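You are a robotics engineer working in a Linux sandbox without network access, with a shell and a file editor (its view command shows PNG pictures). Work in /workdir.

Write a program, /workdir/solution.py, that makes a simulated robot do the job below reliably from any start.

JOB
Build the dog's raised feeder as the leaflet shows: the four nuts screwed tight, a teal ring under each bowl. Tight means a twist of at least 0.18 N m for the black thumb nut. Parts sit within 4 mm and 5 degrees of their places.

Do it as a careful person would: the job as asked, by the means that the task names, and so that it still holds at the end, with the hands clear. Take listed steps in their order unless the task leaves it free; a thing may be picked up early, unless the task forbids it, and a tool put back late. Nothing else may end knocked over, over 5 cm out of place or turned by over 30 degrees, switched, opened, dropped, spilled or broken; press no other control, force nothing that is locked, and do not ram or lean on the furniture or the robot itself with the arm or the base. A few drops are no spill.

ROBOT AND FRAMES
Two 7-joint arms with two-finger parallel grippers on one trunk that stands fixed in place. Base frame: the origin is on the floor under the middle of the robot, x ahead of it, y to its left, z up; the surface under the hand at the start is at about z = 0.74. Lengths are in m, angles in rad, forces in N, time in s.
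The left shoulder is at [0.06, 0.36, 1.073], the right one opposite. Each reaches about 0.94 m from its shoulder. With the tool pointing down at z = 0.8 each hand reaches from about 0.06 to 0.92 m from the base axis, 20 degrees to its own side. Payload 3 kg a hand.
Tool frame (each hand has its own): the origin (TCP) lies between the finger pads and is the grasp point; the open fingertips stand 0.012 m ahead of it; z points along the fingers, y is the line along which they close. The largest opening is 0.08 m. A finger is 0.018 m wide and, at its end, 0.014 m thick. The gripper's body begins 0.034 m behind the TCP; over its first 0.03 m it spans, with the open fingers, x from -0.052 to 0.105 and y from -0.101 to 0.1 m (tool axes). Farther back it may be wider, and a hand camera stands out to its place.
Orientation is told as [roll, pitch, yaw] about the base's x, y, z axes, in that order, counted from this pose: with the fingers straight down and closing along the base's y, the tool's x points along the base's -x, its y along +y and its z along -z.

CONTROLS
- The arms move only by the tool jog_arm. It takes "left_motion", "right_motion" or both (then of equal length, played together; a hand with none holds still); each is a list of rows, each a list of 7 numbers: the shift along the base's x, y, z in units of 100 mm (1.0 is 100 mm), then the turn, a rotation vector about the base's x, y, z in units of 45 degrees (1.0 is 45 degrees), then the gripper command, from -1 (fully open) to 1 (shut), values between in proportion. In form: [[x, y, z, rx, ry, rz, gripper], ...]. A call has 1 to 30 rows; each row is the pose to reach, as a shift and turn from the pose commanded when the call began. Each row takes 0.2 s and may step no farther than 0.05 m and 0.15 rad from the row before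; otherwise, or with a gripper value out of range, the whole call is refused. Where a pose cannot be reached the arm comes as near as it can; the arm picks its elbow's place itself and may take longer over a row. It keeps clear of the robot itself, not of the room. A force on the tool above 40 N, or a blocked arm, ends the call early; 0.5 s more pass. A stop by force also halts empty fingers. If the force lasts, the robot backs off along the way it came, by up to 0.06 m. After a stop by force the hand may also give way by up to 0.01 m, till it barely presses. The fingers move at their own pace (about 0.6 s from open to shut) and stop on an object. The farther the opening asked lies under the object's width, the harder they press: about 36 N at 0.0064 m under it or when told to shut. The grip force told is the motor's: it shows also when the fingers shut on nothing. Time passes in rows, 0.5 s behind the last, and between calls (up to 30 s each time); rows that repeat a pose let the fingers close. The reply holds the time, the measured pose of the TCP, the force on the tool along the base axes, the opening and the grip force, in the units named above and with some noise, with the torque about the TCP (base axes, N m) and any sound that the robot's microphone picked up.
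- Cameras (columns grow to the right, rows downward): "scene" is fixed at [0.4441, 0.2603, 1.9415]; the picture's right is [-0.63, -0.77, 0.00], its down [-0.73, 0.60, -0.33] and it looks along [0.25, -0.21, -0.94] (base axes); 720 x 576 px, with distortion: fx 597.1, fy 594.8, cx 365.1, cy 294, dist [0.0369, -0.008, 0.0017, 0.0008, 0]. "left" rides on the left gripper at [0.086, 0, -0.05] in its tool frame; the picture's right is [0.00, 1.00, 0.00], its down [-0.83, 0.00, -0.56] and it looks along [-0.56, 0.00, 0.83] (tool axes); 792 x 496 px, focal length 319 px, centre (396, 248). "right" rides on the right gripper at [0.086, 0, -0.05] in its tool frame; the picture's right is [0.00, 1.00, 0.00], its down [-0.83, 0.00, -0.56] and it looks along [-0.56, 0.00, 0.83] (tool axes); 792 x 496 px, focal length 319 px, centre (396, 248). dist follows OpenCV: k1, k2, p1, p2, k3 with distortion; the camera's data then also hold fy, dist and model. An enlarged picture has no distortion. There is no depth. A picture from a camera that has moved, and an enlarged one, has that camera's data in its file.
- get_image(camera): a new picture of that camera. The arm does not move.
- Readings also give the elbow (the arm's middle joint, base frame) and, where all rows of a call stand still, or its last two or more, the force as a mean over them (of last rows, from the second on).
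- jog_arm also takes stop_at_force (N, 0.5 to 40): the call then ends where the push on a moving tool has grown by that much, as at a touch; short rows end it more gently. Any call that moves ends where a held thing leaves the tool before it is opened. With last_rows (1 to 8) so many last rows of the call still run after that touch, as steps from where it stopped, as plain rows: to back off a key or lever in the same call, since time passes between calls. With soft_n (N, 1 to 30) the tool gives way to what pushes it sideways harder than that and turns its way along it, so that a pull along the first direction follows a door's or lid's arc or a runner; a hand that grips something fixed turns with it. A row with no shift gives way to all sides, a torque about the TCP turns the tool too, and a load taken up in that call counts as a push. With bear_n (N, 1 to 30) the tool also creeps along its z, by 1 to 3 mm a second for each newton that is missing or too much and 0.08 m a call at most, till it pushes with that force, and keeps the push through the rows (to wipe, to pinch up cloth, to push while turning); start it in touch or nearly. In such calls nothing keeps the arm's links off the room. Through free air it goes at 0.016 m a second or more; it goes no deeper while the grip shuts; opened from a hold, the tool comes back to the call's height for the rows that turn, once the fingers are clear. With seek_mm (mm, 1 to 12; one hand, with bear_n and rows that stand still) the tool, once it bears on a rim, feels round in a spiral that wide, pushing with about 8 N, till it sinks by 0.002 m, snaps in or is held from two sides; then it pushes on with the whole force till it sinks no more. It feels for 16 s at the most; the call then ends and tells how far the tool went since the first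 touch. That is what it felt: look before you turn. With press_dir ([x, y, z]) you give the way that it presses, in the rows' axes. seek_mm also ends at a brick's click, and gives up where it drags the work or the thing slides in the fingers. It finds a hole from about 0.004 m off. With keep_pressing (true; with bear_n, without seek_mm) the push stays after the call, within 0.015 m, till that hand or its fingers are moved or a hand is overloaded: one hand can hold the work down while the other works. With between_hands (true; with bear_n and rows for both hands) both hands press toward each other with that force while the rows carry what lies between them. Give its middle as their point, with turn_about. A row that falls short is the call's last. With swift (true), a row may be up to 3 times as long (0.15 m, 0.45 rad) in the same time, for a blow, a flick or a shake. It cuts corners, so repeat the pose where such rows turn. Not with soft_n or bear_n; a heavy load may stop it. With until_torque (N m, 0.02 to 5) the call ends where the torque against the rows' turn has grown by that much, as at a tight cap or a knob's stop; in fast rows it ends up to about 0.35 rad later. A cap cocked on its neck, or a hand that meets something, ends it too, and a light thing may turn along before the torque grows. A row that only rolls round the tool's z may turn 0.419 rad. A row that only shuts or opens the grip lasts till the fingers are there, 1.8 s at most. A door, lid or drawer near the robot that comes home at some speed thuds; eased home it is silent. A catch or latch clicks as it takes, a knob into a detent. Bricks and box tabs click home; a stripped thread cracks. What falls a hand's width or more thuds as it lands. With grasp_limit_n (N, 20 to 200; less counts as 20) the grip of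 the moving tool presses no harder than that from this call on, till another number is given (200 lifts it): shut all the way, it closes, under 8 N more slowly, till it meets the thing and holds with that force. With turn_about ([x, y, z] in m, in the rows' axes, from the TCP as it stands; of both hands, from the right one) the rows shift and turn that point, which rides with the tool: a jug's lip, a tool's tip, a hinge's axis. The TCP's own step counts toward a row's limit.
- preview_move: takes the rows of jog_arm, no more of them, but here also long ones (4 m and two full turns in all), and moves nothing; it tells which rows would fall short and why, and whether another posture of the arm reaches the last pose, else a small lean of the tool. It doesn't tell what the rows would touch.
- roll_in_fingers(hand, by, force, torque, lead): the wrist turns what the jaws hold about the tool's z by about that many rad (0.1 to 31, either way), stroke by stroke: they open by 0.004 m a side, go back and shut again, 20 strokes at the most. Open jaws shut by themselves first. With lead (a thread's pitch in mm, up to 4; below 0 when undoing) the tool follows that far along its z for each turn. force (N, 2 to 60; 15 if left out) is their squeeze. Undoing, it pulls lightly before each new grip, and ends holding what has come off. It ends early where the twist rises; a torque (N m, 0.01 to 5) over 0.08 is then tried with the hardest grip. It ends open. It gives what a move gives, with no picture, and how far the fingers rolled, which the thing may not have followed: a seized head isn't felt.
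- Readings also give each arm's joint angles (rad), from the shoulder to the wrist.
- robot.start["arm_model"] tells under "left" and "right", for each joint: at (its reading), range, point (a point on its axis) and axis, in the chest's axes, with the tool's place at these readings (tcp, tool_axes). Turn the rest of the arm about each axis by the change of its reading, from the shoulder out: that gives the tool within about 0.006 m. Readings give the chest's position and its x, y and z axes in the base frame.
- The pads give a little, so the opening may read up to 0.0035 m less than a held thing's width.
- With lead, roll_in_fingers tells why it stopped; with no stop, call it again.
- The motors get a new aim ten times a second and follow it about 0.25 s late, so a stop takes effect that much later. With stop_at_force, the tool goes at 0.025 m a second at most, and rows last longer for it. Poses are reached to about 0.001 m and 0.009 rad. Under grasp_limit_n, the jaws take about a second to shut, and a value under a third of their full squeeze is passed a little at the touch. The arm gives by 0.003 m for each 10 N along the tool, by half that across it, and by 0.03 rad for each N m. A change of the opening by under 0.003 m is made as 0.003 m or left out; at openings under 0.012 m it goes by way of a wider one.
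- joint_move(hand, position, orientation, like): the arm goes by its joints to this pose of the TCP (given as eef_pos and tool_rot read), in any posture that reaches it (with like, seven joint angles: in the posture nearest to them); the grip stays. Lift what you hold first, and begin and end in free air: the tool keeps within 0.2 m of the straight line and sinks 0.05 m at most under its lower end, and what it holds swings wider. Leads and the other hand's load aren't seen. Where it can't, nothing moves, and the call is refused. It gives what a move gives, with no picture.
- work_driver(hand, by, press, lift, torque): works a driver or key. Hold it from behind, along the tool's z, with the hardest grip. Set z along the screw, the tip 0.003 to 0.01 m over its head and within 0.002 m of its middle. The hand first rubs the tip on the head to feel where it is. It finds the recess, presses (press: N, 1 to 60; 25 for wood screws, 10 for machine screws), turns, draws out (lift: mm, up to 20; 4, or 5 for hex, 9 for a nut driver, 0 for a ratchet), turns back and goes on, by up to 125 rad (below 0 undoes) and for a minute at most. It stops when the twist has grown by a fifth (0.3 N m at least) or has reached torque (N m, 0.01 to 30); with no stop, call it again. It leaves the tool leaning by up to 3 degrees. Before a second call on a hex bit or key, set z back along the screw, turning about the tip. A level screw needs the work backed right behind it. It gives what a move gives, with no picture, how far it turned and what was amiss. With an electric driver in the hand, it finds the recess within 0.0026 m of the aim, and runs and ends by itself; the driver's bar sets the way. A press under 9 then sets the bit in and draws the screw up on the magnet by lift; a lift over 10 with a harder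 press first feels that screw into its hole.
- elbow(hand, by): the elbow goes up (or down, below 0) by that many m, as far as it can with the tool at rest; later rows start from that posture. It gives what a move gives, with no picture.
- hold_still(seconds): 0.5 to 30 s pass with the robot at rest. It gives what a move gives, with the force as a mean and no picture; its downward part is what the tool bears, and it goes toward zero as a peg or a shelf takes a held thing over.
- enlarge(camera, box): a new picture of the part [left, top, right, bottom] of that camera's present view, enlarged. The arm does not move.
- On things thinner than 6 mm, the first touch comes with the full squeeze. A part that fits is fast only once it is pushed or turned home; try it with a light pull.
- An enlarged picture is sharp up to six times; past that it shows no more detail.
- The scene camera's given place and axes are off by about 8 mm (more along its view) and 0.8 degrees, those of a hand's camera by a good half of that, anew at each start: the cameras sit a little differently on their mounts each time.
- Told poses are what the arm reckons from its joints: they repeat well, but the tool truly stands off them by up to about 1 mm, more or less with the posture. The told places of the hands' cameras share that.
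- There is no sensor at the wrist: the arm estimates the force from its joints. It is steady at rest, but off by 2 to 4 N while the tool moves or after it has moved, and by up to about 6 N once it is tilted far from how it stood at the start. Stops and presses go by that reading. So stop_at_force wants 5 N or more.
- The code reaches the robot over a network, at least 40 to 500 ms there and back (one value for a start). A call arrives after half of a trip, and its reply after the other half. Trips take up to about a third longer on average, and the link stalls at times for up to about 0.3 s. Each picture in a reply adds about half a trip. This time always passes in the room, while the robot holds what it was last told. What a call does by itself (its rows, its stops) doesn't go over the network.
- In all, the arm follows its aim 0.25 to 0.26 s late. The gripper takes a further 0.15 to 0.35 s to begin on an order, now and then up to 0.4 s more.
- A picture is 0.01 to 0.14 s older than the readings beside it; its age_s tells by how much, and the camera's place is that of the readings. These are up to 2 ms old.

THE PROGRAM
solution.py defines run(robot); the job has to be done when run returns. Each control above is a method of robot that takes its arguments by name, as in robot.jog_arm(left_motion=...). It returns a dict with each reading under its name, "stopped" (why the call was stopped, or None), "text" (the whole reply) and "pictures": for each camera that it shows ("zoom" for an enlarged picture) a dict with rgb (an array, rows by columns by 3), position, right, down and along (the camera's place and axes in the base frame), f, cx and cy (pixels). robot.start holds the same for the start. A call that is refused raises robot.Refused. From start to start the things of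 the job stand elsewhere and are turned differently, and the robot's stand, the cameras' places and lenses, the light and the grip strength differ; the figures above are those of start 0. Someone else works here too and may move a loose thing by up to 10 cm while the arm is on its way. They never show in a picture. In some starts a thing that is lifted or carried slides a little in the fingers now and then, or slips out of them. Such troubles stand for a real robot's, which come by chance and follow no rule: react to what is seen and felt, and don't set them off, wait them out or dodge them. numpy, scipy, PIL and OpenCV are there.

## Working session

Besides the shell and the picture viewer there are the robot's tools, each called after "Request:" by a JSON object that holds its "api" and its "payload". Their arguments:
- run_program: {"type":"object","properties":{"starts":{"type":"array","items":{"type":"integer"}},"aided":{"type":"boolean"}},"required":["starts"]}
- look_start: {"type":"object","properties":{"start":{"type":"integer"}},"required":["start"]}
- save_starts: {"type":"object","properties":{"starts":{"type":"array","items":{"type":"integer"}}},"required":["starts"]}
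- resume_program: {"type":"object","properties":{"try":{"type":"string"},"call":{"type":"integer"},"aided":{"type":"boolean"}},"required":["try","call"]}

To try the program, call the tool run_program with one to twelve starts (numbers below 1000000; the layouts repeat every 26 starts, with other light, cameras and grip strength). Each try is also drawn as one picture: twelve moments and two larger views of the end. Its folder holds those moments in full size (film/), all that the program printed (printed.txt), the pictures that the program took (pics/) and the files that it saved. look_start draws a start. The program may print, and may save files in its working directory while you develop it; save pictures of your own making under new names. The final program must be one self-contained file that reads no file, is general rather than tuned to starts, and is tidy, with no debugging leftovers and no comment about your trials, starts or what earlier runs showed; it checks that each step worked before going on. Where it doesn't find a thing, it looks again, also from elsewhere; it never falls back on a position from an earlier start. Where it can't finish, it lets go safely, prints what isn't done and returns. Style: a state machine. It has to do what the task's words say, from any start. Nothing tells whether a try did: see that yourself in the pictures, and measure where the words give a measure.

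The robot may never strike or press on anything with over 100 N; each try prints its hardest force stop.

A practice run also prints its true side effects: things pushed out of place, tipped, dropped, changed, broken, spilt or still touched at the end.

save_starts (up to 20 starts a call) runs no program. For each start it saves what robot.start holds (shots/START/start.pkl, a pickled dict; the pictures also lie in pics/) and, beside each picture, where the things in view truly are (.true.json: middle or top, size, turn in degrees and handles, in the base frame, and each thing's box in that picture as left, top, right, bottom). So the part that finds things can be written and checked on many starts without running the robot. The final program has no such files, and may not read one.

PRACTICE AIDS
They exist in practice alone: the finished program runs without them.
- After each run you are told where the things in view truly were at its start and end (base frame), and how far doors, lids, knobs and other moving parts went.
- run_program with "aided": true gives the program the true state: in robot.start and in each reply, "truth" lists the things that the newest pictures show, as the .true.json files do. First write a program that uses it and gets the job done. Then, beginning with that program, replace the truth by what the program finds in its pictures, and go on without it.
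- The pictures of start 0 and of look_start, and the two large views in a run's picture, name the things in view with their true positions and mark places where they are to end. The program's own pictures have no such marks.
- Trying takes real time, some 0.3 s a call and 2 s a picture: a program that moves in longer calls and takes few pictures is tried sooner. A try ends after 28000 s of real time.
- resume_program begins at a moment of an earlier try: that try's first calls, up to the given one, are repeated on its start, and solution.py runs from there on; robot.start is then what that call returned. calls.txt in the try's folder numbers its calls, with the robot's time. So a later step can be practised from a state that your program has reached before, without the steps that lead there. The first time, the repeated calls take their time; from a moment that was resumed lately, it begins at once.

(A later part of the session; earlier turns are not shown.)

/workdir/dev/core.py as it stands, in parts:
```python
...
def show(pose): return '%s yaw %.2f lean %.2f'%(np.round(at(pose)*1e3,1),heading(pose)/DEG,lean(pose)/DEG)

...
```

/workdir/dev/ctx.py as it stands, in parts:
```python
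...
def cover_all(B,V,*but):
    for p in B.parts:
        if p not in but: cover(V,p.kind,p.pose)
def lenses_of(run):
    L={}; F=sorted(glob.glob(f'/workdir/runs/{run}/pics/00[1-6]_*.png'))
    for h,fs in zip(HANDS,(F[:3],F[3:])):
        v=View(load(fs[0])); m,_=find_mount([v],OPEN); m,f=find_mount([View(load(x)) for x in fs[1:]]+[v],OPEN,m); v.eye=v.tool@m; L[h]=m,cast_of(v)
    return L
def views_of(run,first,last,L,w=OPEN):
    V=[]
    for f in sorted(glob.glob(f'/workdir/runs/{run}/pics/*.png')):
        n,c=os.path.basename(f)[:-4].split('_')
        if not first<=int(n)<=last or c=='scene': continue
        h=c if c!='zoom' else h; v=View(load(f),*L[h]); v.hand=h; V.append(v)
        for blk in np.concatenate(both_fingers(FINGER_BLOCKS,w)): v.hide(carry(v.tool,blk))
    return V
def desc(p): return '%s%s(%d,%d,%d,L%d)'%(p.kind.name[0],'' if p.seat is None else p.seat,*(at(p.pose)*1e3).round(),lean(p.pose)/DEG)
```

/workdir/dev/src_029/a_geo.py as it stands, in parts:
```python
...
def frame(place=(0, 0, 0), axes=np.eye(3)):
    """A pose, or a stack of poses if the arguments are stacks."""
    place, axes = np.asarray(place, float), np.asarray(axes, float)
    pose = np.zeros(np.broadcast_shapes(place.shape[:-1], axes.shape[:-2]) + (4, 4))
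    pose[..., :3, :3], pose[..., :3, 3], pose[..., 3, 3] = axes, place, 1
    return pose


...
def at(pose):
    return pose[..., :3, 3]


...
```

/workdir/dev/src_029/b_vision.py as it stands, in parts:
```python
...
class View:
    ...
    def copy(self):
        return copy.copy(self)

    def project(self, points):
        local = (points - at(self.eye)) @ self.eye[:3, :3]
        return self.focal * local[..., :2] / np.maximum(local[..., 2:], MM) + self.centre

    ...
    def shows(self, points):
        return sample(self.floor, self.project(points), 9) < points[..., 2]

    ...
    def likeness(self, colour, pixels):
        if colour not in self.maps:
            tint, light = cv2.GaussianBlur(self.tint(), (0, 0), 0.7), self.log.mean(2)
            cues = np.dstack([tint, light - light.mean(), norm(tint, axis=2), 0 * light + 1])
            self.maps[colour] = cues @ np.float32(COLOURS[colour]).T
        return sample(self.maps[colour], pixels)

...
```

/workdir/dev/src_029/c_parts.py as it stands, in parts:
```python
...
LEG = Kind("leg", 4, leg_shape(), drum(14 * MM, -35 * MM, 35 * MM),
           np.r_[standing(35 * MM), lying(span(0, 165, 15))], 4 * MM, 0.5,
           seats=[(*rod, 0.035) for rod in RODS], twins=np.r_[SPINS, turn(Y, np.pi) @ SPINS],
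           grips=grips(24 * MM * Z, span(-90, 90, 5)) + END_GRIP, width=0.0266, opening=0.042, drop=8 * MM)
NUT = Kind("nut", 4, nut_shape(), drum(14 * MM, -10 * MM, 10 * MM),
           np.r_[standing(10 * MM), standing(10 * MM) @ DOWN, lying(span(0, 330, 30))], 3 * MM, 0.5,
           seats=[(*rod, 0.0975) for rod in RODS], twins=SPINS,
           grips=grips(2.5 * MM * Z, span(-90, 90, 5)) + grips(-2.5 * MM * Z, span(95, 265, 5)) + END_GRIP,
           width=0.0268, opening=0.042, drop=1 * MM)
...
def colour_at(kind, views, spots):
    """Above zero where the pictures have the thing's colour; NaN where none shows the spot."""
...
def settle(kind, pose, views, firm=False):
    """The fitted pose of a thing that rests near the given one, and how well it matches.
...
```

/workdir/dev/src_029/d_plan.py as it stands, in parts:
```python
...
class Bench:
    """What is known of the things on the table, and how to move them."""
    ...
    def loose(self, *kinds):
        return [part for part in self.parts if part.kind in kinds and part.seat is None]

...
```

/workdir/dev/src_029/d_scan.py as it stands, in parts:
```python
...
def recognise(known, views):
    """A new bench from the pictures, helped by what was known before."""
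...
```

```bash
cd /workdir/dev; python - <<'E'
import cv2,glob,numpy as np
ims=[]
for s in (182,185,187,188,189,190,193,194,196,202):
    im=cv2.imread(sorted(glob.glob(f'../runs/029_start{s}/film/*'))[-1])[:,90:550].copy(); cv2.putText(im,str(s),(5,25),0,0.8,(0,255,255),2); ims.append(im)
ims+=[0*ims[0]]*2
cv2.imwrite('s1.png',np.vstack([np.hstack(ims[i:i+4]) for i in (0,4,8)]))
E
```

```text
(no output)
```

View /workdir/dev/s1.png

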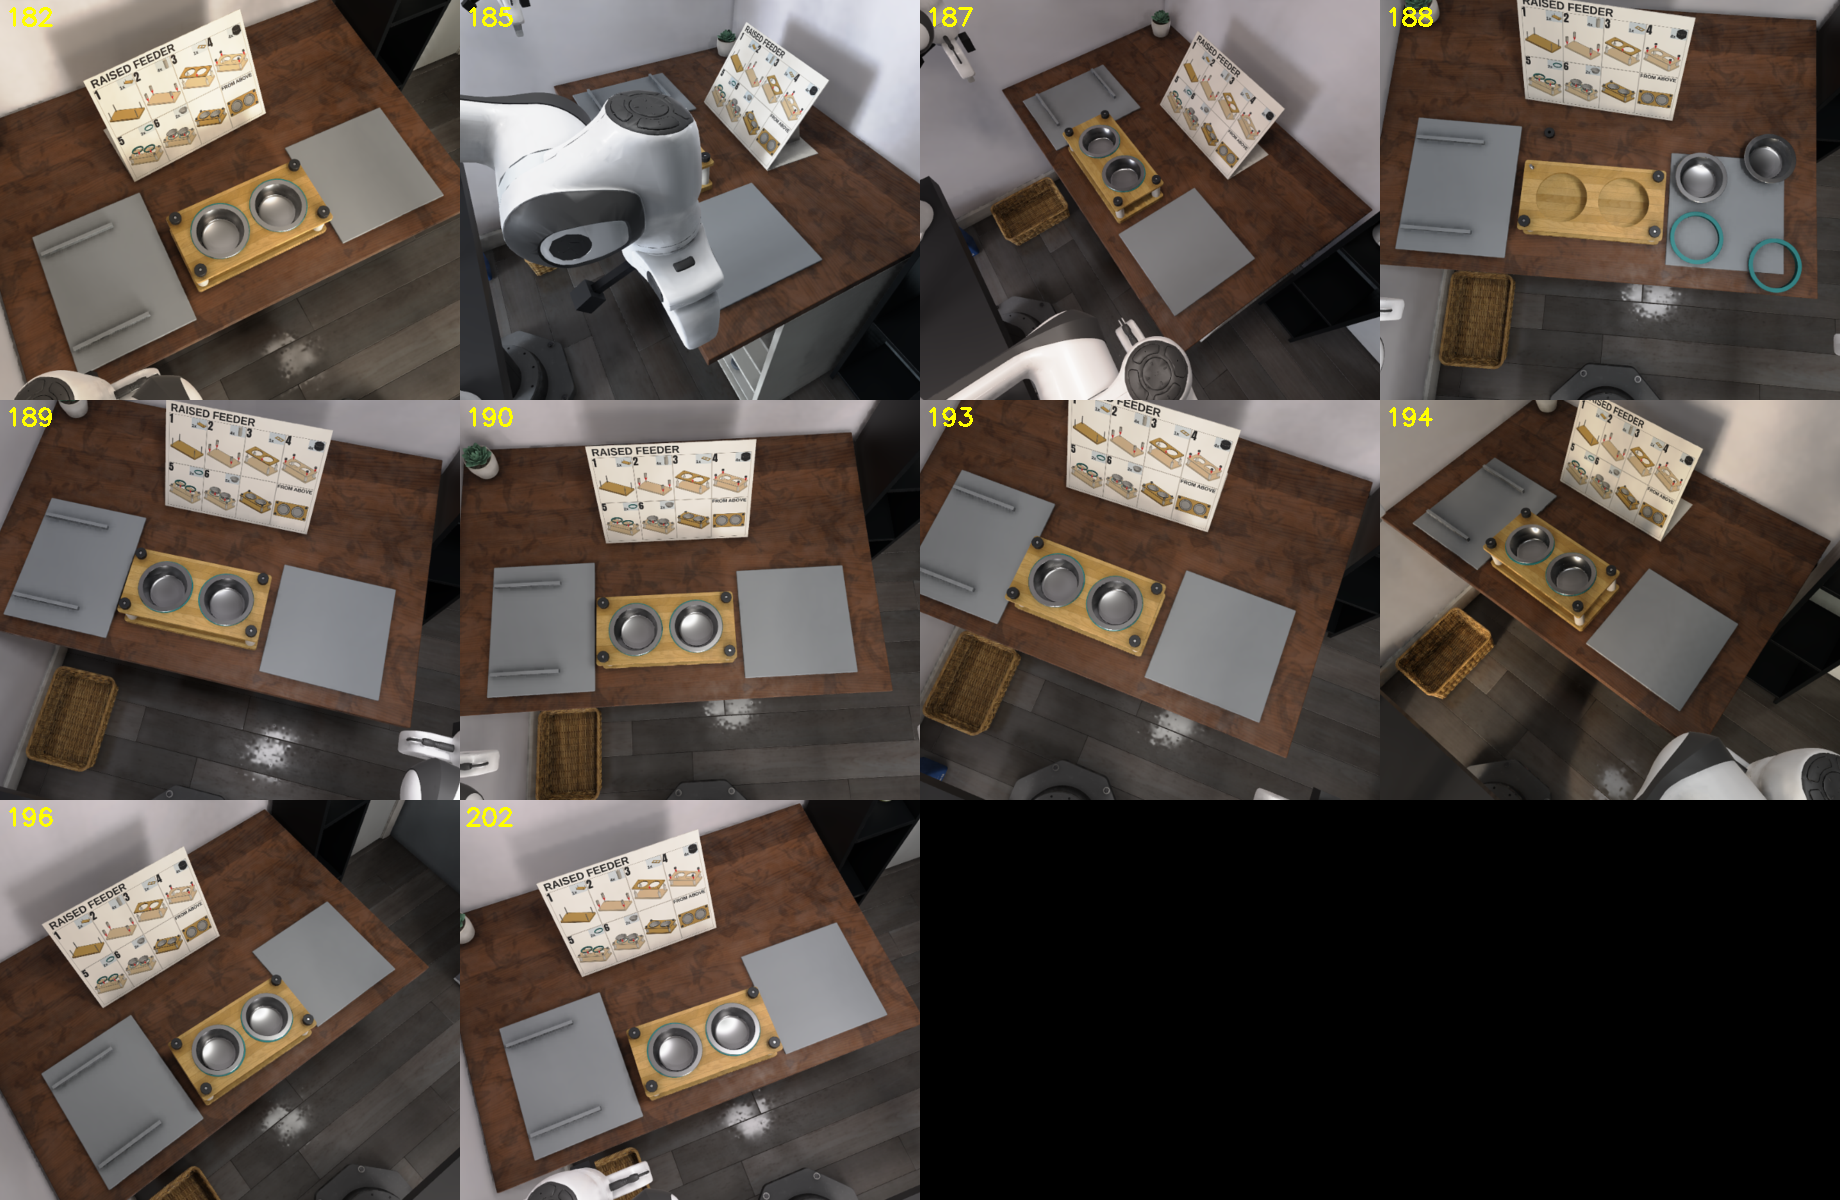

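```bash
cd /workdir/dev; export OMP_NUM_THREADS=1 OPENBLAS_NUM_THREADS=1; cat > t_188.py <<'E'
from ctx import *
import sys
run='029_start188'; L=lenses_of(run); V=views_of(run,7,45,L)
print([(v.hand[0],at(v.tool).round(2).tolist()) for v in V][:26])
V=V[:24]
for n in (8,20,24):
    b=recognise(Bench(),[v.copy() for v in V[:n]]); print(n,[desc(p) for p in b.loose(NUT,LEG)])
p=frame((0.929,0.22,0.75)); W=[v.copy() for v in V]; cover_all(b,W)
for n in (8,20,24):
    q,s=settle(NUT,p,W[:n]); print(n,show(q),round(s,2),'colour',colour_at(NUT,W[:n],at(p)[None]))
ims=[]
for v,w in zip(V,W):
    u=v.project(at(p)).astype(int)
    if (u>30).all() and (u<v.size-30).all():
        im=np.clip(v.rgb-10,0,255).astype(np.uint8)[u[1]-30:u[1]+30,u[0]-30:u[0]+30,::-1]; im=cv2.resize(im,None,fx=3,fy=3)
        cv2.putText(im,'%s %d %.2f'%(v.hand[0],w.shows(at(p)[None])[0],w.likeness('black',v.project(at(p)[None])).min()),(2,15),0,.5,(0,255,255)); ims.append(im)
ims+=[0*ims[0]]*(-len(ims)%8)
top=np.vstack([np.hstack(ims[i:i+8]) for i in range(0,len(ims),8)])
F=sorted(glob.glob('../runs/029_start185/pics/*_left.png'))[-3:-1]
cv2.imwrite('s1.png',np.vstack([top,cv2.resize(np.hstack([cv2.imread(f) for f in F]),(top.shape[1],450))]))
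E
python t_188.py
```

```text
[('l', [0.56, 0.25, 1.05]), ('r', [0.56, -0.25, 1.05]), ('l', [0.68, 0.15, 1.06]), ('r', [0.68, -0.42, 1.06]), ('l', [0.68, 0.45, 1.06]), ('r', [0.68, -0.12, 1.06]), ('l', [0.8, 0.3, 1.0]), ('r', [0.78, -0.25, 1.0]), ('l', [0.62, 0.08, 0.98]), ('r', [0.62, -0.47, 0.98]), ('l', [0.62, 0.28, 0.98]), ('r', [0.62, -0.27, 0.98]), ('l', [0.62, 0.48, 0.98]), ('r', [0.62, -0.07, 0.98]), ('l', [0.74, 0.08, 0.98]), ('r', [0.74, -0.47, 0.98]), ('l', [0.74, 0.28, 0.98]), ('r', [0.74, -0.27, 0.98]), ('l', [0.74, 0.48, 0.98]), ('r', [0.74, -0.07, 0.98]), ('l', [0.6, 0.4, 0.98])]
8 ['l(584,256,775,L0)', 'l(622,368,783,L0)', 'l(896,360,783,L0)', 'l(607,113,775,L0)', 'n(579,306,758,L0)', 'n(600,200,750,L0)', 'n(924,220,750,L0)']
20 ['l(584,256,775,L0)', 'l(622,368,783,L0)', 'l(898,360,783,L0)', 'l(885,-271,743,L89)', 'n(579,306,758,L0)', 'n(600,200,750,L0)', 'n(924,220,750,L0)']
24 ['l(584,256,775,L0)', 'l(898,360,783,L0)', 'l(884,-271,744,L89)', 'l(622,368,783,L0)', 'n(579,306,758,L0)', 'n(600,200,750,L0)', 'n(925,220,750,L0)']
8 [926.4 219.5 747.2] yaw -0.17 lean 0.98 0.59 colour [nan]
20 [924.2 220.1 749.3] yaw -0.79 lean 2.57 0.65 colour [nan]
24 [924.5 220.  749.1] yaw 0.01 lean 2.89 0.49 colour [nan]
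```

View /workdir/dev/s1.png

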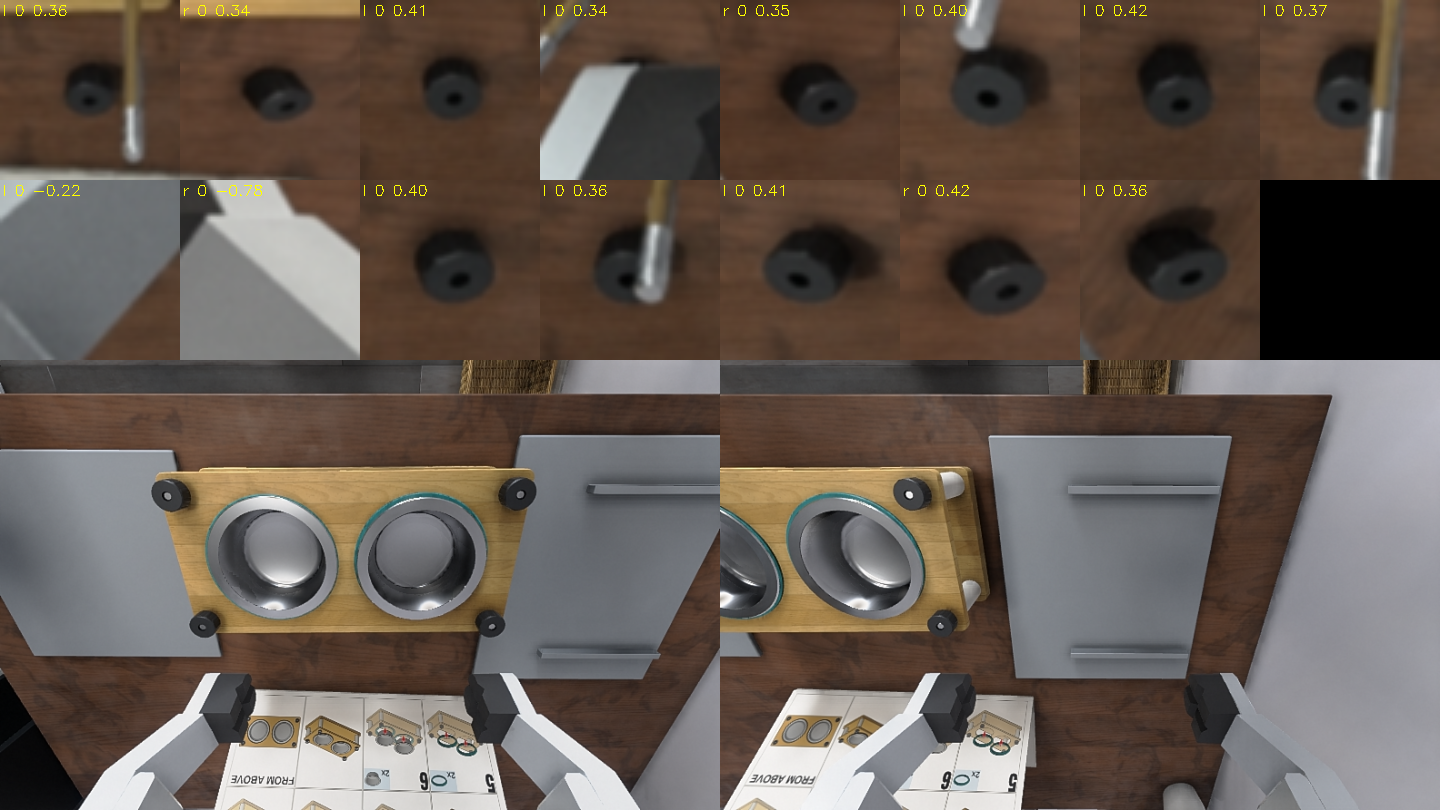

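```bash
cd /workdir; cmp solution.py dev/final_029.py && echo same; wc -l dev/src/*.py solution.py; cat dev/t_188.py; ls runs | tail -30
```

```text
same
    97 dev/src/a_geo.py
   270 dev/src/b_vision.py
   370 dev/src/c_parts.py
   397 dev/src/d_plan.py
   139 dev/src/d_scan.py
   132 dev/src/e_rig.py
   379 dev/src/f_job.py
  1784 solution.py
  3568 total
from ctx import *
import sys
run='029_start188'; L=lenses_of(run); V=views_of(run,7,45,L)
print([(v.hand[0],at(v.tool).round(2).tolist()) for v in V][:26])
V=V[:24]
for n in (8,20,24):
    b=recognise(Bench(),[v.copy() for v in V[:n]]); print(n,[desc(p) for p in b.loose(NUT,LEG)])
p=frame((0.929,0.22,0.75)); W=[v.copy() for v in V]; cover_all(b,W)
for n in (8,20,24):
    q,s=settle(NUT,p,W[:n]); print(n,show(q),round(s,2),'colour',colour_at(NUT,W[:n],at(p)[None]))
ims=[]
for v,w in zip(V,W):
    u=v.project(at(p)).astype(int)
    if (u>30).all() and (u<v.size-30).all():
        im=np.clip(v.rgb-10,0,255).astype(np.uint8)[u[1]-30:u[1]+30,u[0]-30:u[0]+30,::-1]; im=cv2.resize(im,None,fx=3,fy=3)
        cv2.putText(im,'%s %d %.2f'%(v.hand[0],w.shows(at(p)[None])[0],w.likeness('black',v.project(at(p)[None])).min()),(2,15),0,.5,(0,255,255)); ims.append(im)
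ims+=[0*ims[0]]*(-len(ims)%8)
top=np.vstack([np.hstack(ims[i:i+8]) for i in range(0,len(ims),8)])
F=sorted(glob.glob('../runs/029_start185/pics/*_left.png'))[-3:-1]
cv2.imwrite('s1.png',np.vstack([top,cv2.resize(np.hstack([cv2.imread(f) for f in F]),(top.shape[1],450))]))
022_start169
022_start171
022_start172
022_start174
022_start178
022_start180
023_start171
023_start180
024_start171
025_start171
026_start171
027_start153
027_start166
027_start171
027_start180
028_start153
028_start160
028_start171
028_start174
028_start180
029_start182
029_start185
029_start187
029_start188
029_start189
029_start190
029_start193
029_start194
029_start196
029_start202
```

```bash
cd /workdir; cat runs/029_start188/printed.txt; cat runs/029_start188/calls.txt | wc -l; ls runs/029_start188 runs/029_start188/pics | head -120
```

```text
Not found: 1 nut(s)
fetch: the hand did not get to the nut
Not found: 1 nut(s)
fetch: the hand did not get to the nut
fetch: the hand did not get to the nut
fetch: the hand did not get to the nut
fetch: the hand did not get to the nut
fetch: the hand did not get to the nut
Not done: 1 nut(s) not in place
Not done: 2 ring(s) not in place
Not done: 2 bowl(s) not in place
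Not done: 2 nut(s) not tight
490
runs/029_start188:
calls.txt
film
film.png
pics
printed.txt
solution.py

runs/029_start188/pics:
000_left.json
000_left.png
000_right.json
000_right.png
000_scene.json
000_scene.png
001_left.json
001_left.png
002_zoom.json
002_zoom.png
003_zoom.json
003_zoom.png
004_right.json
004_right.png
005_zoom.json
005_zoom.png
006_zoom.json
006_zoom.png
008_left.json
008_left.png
010_right.json
010_right.png
012_left.json
012_left.png
013_right.json
013_right.png
016_left.json
016_left.png
017_right.json
017_right.png
019_left.json
019_left.png
020_right.json
020_right.png
023_left.json
023_left.png
024_right.json
024_right.png
026_left.json
026_left.png
027_right.json
027_right.png
030_left.json
030_left.png
031_right.json
031_right.png
033_left.json
033_left.png
034_right.json
034_right.png
037_left.json
037_left.png
038_right.json
038_right.png
041_left.json
041_left.png
042_right.json
042_right.png
045_left.json
045_left.png
046_right.json
046_right.png
048_left.json
048_left.png
049_right.json
049_right.png
054_left.json
054_left.png
055_zoom.json
055_zoom.png
064_left.json
064_left.png
065_zoom.json
065_zoom.png
066_zoom.json
066_zoom.png
074_left.json
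074_left.png
075_zoom.json
075_zoom.png
080_right.json
080_right.png
081_zoom.json
081_zoom.png
089_right.json
089_right.png
090_zoom.json
090_zoom.png
091_zoom.json
091_zoom.png
101_right.json
101_right.png
102_zoom.json
102_zoom.png
105_right.json
105_right.png
106_zoom.json
106_zoom.png
114_right.json
114_right.png
115_zoom.json
115_zoom.png
116_zoom.json
116_zoom.png
126_right.json
126_right.png
127_zoom.json
127_zoom.png
131_left.json
131_left.png
132_zoom.json
```

```bash
cd /workdir/dev/src; cat a_geo.py b_vision.py
```

```text
"""Builds the dog's raised feeder: legs, top, nuts, rings and bowls."""
import copy
import functools
import itertools
import re
from contextlib import suppress
from dataclasses import dataclass, field, replace
from enum import Enum, auto
from operator import itemgetter

import cv2
import numpy as np
from numpy.lib.stride_tricks import sliding_window_view
from numpy.linalg import inv, norm
from scipy.spatial.transform import Rotation

MM = 0.001
DEG = np.pi / 180
X, Y, Z = np.eye(3)
HANDS = ("left", "right")
OPEN, SHUT = 0.08, 0.0


# ---------------------------------------------------------------- poses (4 x 4)

def frame(place=(0, 0, 0), axes=np.eye(3)):
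    """A pose, or a stack of poses if the arguments are stacks."""
    place, axes = np.asarray(place, float), np.asarray(axes, float)
    pose = np.zeros(np.broadcast_shapes(place.shape[:-1], axes.shape[:-2]) + (4, 4))
    pose[..., :3, :3], pose[..., :3, 3], pose[..., 3, 3] = axes, place, 1
    return pose


def turn(axis, angle=1.0):
    return frame(axes=Rotation.from_rotvec(np.multiply.outer(angle, axis)).as_matrix())


def carry(pose, points):
    """Points of a pose's own frame, in the frame that the pose is given in."""
    return points @ pose[..., :3, :3].swapaxes(-1, -2) + pose[..., None, :3, 3]


def at(pose):
    return pose[..., :3, 3]


def shifted(pose, by):
    return frame(by) @ pose


def above(pose, height):
    return shifted(pose, (height - at(pose)[2]) * Z)


def turn_between(a, b):
    return Rotation.from_matrix(b[:3, :3] @ a[:3, :3].T).as_rotvec()


def heading(pose):
    return np.arctan2(pose[..., 1, 0], pose[..., 0, 0])


def lean(pose):
    """Angle between a pose's z and the vertical."""
    return np.arccos(np.clip(pose[..., 2, 2], -1, 1))


def quarters(pose):
    """By how many quarter turns a part is tipped over."""
    return round(lean(pose) / (90 * DEG))


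def squared(pose):
    """The pose of a round part, spun about its axis till its y is level."""
    axis = pose[:3, 2]
    level = unit(np.cross(Z, axis) if abs(axis[2]) < 0.999 else np.cross(axis, X))
    return frame(at(pose), np.c_[np.cross(level, axis), level, axis])


def wrapped(angle):
    return (angle + np.pi) % (2 * np.pi) - np.pi


def flat(poses):
    return np.reshape(poses, (-1, 4, 4))


def unit(vectors):
    return vectors / (norm(vectors, axis=-1, keepdims=True) + 1e-12)


def grid(*axes):
    return np.stack(np.meshgrid(*axes, indexing="ij"), -1).reshape(-1, len(axes))


def span(low, high, step):
    return np.linspace(low, high, int(round((high - low) / step)) + 1)


# ---------------------------------------------------------------- shapes

class Shape:
    """The edges of a rigid thing. Each edge point knows the two faces that meet there."""

    def __init__(self, colour=None, marks=((0, 0, 0),), spacing=2 * MM, doubt=0.25 * MM):
        self.colour, self.marks, self.spacing, self.doubt = colour, np.array(marks, float), spacing, doubt
        self.edges = np.zeros((0, 4, 3))
        self.barrels, self.lids = [], []

    def add(self, points, tangents, face, other_face):
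        rows = np.stack(np.broadcast_arrays(points, tangents, face, other_face), 1)
        self.edges = np.concatenate([self.edges, rows])
        return self

    def line(self, a, b, face, other_face):
        count = int(norm(b - a) / self.spacing) + 1
        steps = (np.arange(count)[:, None] + 0.5) / count
        return self.add(a + (b - a) * steps, unit(b - a), face, other_face)

    def rim(self, radius, z, side, up, middle=(0, 0)):
        """A circular edge; side is 1 round a barrel, -1 round an opening, 0 round a dark hole."""
        count = max(int(2 * np.pi * radius / self.spacing), 16)
        angles = np.linspace(0, 2 * np.pi, count, endpoint=False)[:, None]
        out = np.cos(angles) * X + np.sin(angles) * Y
        return self.add([*middle, z] + radius * out, np.cross(Z, out), side * out if side else up * Z, up * Z)

    def barrel(self, radius, low, high, middle=(0, 0)):
        """The two side outlines of a cylinder, which move with the eye."""
        count = int((high - low) / self.spacing) + 1
        self.barrels += [(*middle, z, radius) for z in np.linspace(low, high, count + 2)[1:-1]]
        return self

    def lid(self, inner, outer, z, middle=(0, 0)):
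        """A flat ring that hides the edges behind it."""
        self.lids.append((np.array([*middle, z]), inner, outer))
        return self

    def slab(self, half, low, high, corner=10 * MM):
        for out, along in ((X, Y), (-X, Y), (Y, X), (-Y, X)):
            middle, reach = out * [*half, 0], along * (along[:2] @ half - corner)
            for z, up in ((low, -Z), (high, Z)):
                self.line(middle - reach + z * Z, middle + reach + z * Z, out, up)
        return self

    def around(self, point, radius):
        """The piece of the shape that lies within a level distance of a point."""
        piece = copy.copy(self)
        piece.edges = self.edges[norm((self.edges[:, 0] - point)[:, :2], axis=1) < radius]
        return piece

    def outline(self, eyes, stride=1):
        """For each eye: points, tangents, outward directions (zero on creases), visibility."""
        points, tangents, *faces = self.edges[::stride].transpose(1, 0, 2)
        sight = eyes[:, None] - points
        first, second = ((sight * face).sum(-1) > 0 for face in faces)
        columns = [np.broadcast_to(points, sight.shape), np.broadcast_to(tangents, sight.shape),
                   (first ^ second)[..., None] * (faces[0] + faces[1]), first | second]
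        for side in (-1, 1) if self.barrels else ():
            barrels = np.array(self.barrels[::stride])
            level = (eyes[:, None] - barrels[:, :3]) * [1, 1, 0]
            cos = barrels[:, 3:] / np.maximum(norm(level, axis=-1, keepdims=True), barrels[:, 3:])
            out = cos * unit(level) + side * np.sqrt(1 - cos ** 2) * np.cross(Z, unit(level))
            more = barrels[:, :3] + barrels[:, 3:] * out, 0 * out + Z, out, cos[..., 0] < 1
            columns = [np.concatenate(pair, 1) for pair in zip(columns, more)]
        points, seen = columns[0], columns[3]
        sight = eyes[:, None] - points
        for middle, inner, outer in self.lids:
            share = (middle[2] - points[..., 2]) / (sight[..., 2] + 1e-9)
            radius = norm(points + share[..., None] * sight - middle, axis=-1)
            seen &= ~((share > 1e-4) & (share < 1) & (radius > inner) & (radius < outer))
        return columns


# One finger, from the middle of its pad: the edges that its camera sees, and the room it takes.
FINGER_EDGES = MM * np.array([
    [(8.82, 1.0, 10.03), (8.91, 13.0, 10.21)], [(8.71, 9.48, 9.7), (8.68, 9.46, -5.2)],
    [(8.91, 14.17, 8.4), (8.77, 14.39, -5.4)], [(8.8, 8.01, -5.54), (-8.8, 8.02, -5.59)],
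    [(8.57, 8.12, -5.45), (10.01, 18.49, -22.99)], [(9.02, 15.49, -5.17), (9.75, 24.06, -19.43)],
    [(-8.69, 7.73, -5.67), (-10.55, 15.98, -18.76)], [(-8.75, 0.0, -5.04), (-8.91, 8.0, -5.18)]])
FINGER_BLOCKS = MM * np.array([
    [(x, y, z) for x in (-10, 10) for y, z in corners] for corners in (
        ((-1, 11), (15, 11), (-1, -6), (16, -6)),
        ((7, -5), (16, -5), (16, -22), (27, -22)),
        ((12, -19), (28, -19), (12, -40), (30, -40)))])


def both_fingers(points, width):
    return [(points + width / 2 * Y) * [1, side, 1] for side in (-1, 1)]


def finger_shape(width):
    shape = Shape(spacing=0.8 * MM, doubt=0)
    for a, b in np.concatenate(both_fingers(FINGER_EDGES, width)):
        shape.line(a, b, X, X)
    return shape


# ---------------------------------------------------------------- pictures

MOUNT = frame((0.086, 0, -0.05), np.c_[Y, -X, Z]) @ turn(X, -np.arctan2(0.5632, 0.8263))

# The tests that a material passes: weights of red, blue, brightness, colourfulness and 1.
COLOURS = {"white": [(0, 0, 1, -1.5, 0.3)], "black": [(0, 0, 0, -3, 0.45), (0, 0, -1.2, 0, 0.15)],
           "bamboo": [(-2, -2, 0, 0, -0.24)], "teal": [(-1, 0, 0, 0, -0.3)], "grey": [(0, 0, 0, -2.5, 0.35)]}


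class View:
    """A hand camera's picture, with the camera's true pose and a map of what is hidden."""

    def __init__(self, picture, mount=MOUNT, cast=(0, 0)):
        axes = np.c_[picture["right"], picture["down"], picture["along"]]
        self.tool = frame(picture["position"], Rotation.from_matrix(axes).as_matrix()) @ inv(MOUNT)
        self.eye = self.tool @ mount
        self.focal, self.centre = picture["f"], np.array([picture["cx"], picture["cy"]]) - 0.5
        self.rgb = cv2.GaussianBlur(picture["rgb"].astype(np.float32), (0, 0), 0.7) + 10
        self.log = np.log(self.rgb)
        self.size, self.cast, self.maps = np.array(self.rgb.shape[1::-1]), cast, {}
        self.floor = np.zeros(self.log.shape[:2], np.float32)

    def copy(self):
        return copy.copy(self)

    def project(self, points):
        local = (points - at(self.eye)) @ self.eye[:3, :3]
        return self.focal * local[..., :2] / np.maximum(local[..., 2:], MM) + self.centre

    def hide(self, points, height=np.inf, windows=()):
        """Marks the hull of these points, but for its windows, as hiding all below the height."""
        if ((points - at(self.eye)) @ self.eye[:3, 2]).min() > MM:
            mask = 0 * self.floor
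            for loop, value in [(points, min(height, 9))] + [(window, 0) for window in windows]:
                hull = cv2.convexHull(np.clip(self.project(loop), -30000, 30000).astype(np.int32))
                cv2.fillConvexPoly(mask, hull, value)
            self.floor = np.maximum(self.floor, mask)

    def shows(self, points):
        return sample(self.floor, self.project(points), 9) < points[..., 2]

    def tint(self):
        return self.log[..., [0, 2]] - self.log[..., 1:2] - np.float32(self.cast)

    def likeness(self, colour, pixels):
        if colour not in self.maps:
            tint, light = cv2.GaussianBlur(self.tint(), (0, 0), 0.7), self.log.mean(2)
            cues = np.dstack([tint, light - light.mean(), norm(tint, axis=2), 0 * light + 1])
            self.maps[colour] = cues @ np.float32(COLOURS[colour]).T
        return sample(self.maps[colour], pixels)

    def trace(self, shape, poses, stride=1):
        """The outline at each pose: points, pixels, outward normals, which are silhouette, seen."""
        eyes = carry(inv(poses), at(self.eye)[None])[:, 0]
        points, tangents, outward, seen = shape.outline(eyes, stride)
        place = carry(poses, points)
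        pixels = self.project(place)
        along, out = (self.project(carry(poses, points + 0.1 * MM * way)) - pixels
                      for way in (tangents, outward))
        normals = unit(along[..., ::-1] * [1, -1])
        normals *= np.where((normals * out).sum(-1) < 0, -1, 1)[..., None]
        return place, pixels, normals, outward.any(-1), seen & self.shows(place)


def sample(image, pixels, outside=None):
    spots = np.clip(pixels, -9, 9999).reshape(-1, 2).astype(np.float32)
    padded = np.pad(spots, ((0, 1024 - len(spots) % 1024), (0, 0))).reshape(-1, 1024, 2)
    border = cv2.BORDER_REPLICATE if outside is None else cv2.BORDER_CONSTANT
    values = cv2.remap(image, padded, None, cv2.INTER_LINEAR, borderMode=border, borderValue=outside or 0)
    return values.reshape(-1, *image.shape[2:])[:len(spots)].reshape(pixels.shape[:-1] + image.shape[2:])


def contrast(view, colour, inside, outside, silhouette):
    """The change across an edge; it counts against a silhouette if it goes the wrong way."""
    change = norm(sample(view.log, inside) - sample(view.log, outside), axis=-1)
    if colour is None:
        return change
    inner, outer = view.likeness(colour, inside), view.likeness(colour, outside)
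    drop = np.minimum((inner - outer).max(-1), 2 * inner.min(-1) + 0.4)
    return np.where(silhouette, np.clip(drop, -0.1, 2 * change), change)


def match(shape, poses, views, gap, stride=1):
    """How well (up to 1) the pictures show the shape at each pose, give or take the gap.
    A picture counts the more, the larger it shows the thing."""
    total, count, points = np.zeros((3, len(poses)))
    for view in views:
        pixels, size = view.project(at(poses)), norm(shape.edges[:, 0], axis=1).max()
        scale = view.focal / norm(at(poses) - at(view.eye), axis=1)
        shown = np.flatnonzero((abs(pixels - view.size / 2) < view.size / 2 + 2 * size * scale[:, None]).all(1))
        for some in np.array_split(shown, len(shown) // 1000 + 1):
            place, pixels, normals, silhouette, seen = view.trace(shape, poses[some], stride)
            width = view.focal * gap / norm(place - at(view.eye), axis=-1, keepdims=True)
            step = normals * np.maximum(width, 2)
            change = contrast(view, shape.colour, pixels - step, pixels + step, silhouette)
            weight = seen * np.where(silhouette | ~silhouette.any(1, keepdims=True), 1, 0.3)
            total[some] += scale[some] ** 2 * (weight * np.tanh(change / 0.3)).sum(1)
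            count[some] += scale[some] ** 2 * weight.sum(1)
            points[some] += weight.sum(1)
    return total / (count + 1e-9) * np.minimum(points / (0.25 * len(shape.edges) / stride), 1)


def find_edges(view, shape, pose, reach):
    """For each outline point in view: the offset (px) of the nearest clear edge, and its weight."""
    traced = view.trace(shape, pose[None])
    place, pixels, normals, silhouette = (column[traced[-1]] for column in traced[:-1])
    scale = view.focal / ((place - at(view.eye)) @ view.eye[:3, 2])
    step = np.maximum(reach * scale, 2.5) / 10
    ticks = np.arange(-11, 12)
    line = pixels[:, None] + (normals * step[:, None])[:, None] * ticks[:, None]
    half = (normals * np.maximum(step, 0.7)[:, None])[:, None]
    aside = normals[:, None, ::-1] * [1, -1] * np.clip(0.4 * MM * scale, 0.7, 3)[:, None, None]
    pairs = [(line + k * aside - half, line + k * aside + half) for k in (-1, 0, 1)]
    strength = np.mean([contrast(view, shape.colour, *pair, silhouette[:, None]) for pair in pairs], 0)
    slope = norm(sum(sample(view.rgb, a) - sample(view.rgb, b) for a, b in pairs), axis=-1)
    before, here, after = slope[:, :-2], slope[:, 1:-1], slope[:, 2:]
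    merit = np.tanh(strength[:, 1:-1] / 0.15) * (here >= np.maximum(before, after))
    best = np.arange(len(place)), (merit * np.exp(-(ticks[1:-1] / 12) ** 2)).argmax(1)
    bend = np.minimum(before[best] - 2 * here[best] + after[best], -1e-6)
    offset = (best[1] - 10 + np.clip((before[best] - after[best]) / (2 * bend), -1, 1)) * step
    weight = np.clip(2.5 * merit[best] - 0.5, 0, 1)
    return place, normals, offset, weight, 10 * step, scale


def fit(shape, pose, views, freedom, reaches, pivot=None):
    """Moves the shape onto the edges in the pictures. Freedom says how far it may be expected to
    shift along and turn about the pivot's axes. Returns the pose and the share of its outline found."""
    pivot = frame(at(pose)) if pivot is None else pivot
    ways = np.kron(np.eye(2), pivot[:3, :3]) * freedom
    moved, found = np.zeros(6), 0.0
    for reach in reaches:
        rows = []
        for view in views:
            place, normals, offset, weight, width, scale = find_edges(view, shape, pose, reach)
            pushes = ways[:3].T[:, None] + np.cross(ways[3:].T[:, None], place - at(pivot))
            slope = ((view.project(place + 1e-3 * pushes) - view.project(place)) * normals).sum(-1)
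            worth = weight / max(4, len(place) / 12)
            rows.append(np.c_[1e3 * slope.T, offset, weight, worth, width, shape.doubt * scale])
        rows = np.concatenate(rows)
        if len(rows) < 12:
            return pose, 0.0
        slope, (offset, weight, worth, width, doubt) = rows[:, :6], rows[:, 6:].T
        change = np.zeros(6)
        for looseness in (0.6, 0.4, 0.3, 0.2, 0.2):
            trust = worth / ((looseness * width) ** 2 + doubt ** 2 + (offset - slope @ change) ** 2)
            change = np.linalg.solve(slope.T @ (slope * trust[:, None]) + np.eye(6),
                                     slope.T @ (trust * offset) - moved)
        moved += change
        found = np.mean(weight * (abs(offset - slope @ change) < 0.35 * width + doubt))
        twist = ways @ change
        step = frame(at(pivot) + twist[:3]) @ turn(twist[3:]) @ frame(-at(pivot))
        pose, pivot = step @ pose, step @ pivot
    return pose, found


def find_mount(views, width, mount=None):
    """Where a hand's camera truly sits, from how it sees its own fingers."""
    shape, tool = finger_shape(width), views[0].tool
    for view in views:
        view.eye = tool @ MOUNT
    if mount is None:
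        shifts = grid(span(-11, 11, 1), span(-11, 11, 1), span(-18, 18, 1.5)) * MM
        poses = tool @ frame(shifts @ MOUNT[:3, :3].T)
        pose = poses[match(shape, poses, views, 0.7 * MM, 4).argmax()]
    else:
        pose = tool @ MOUNT @ inv(mount)
    eye = tool @ MOUNT
    pose, found = fit(shape, pose, views, [8 * MM] * 3 + [0.5 * DEG] * 3,
                      MM * np.array([1.5, 1, 0.6, 0.4, 0.25, 0.25]))
    return inv(pose) @ eye, found
```

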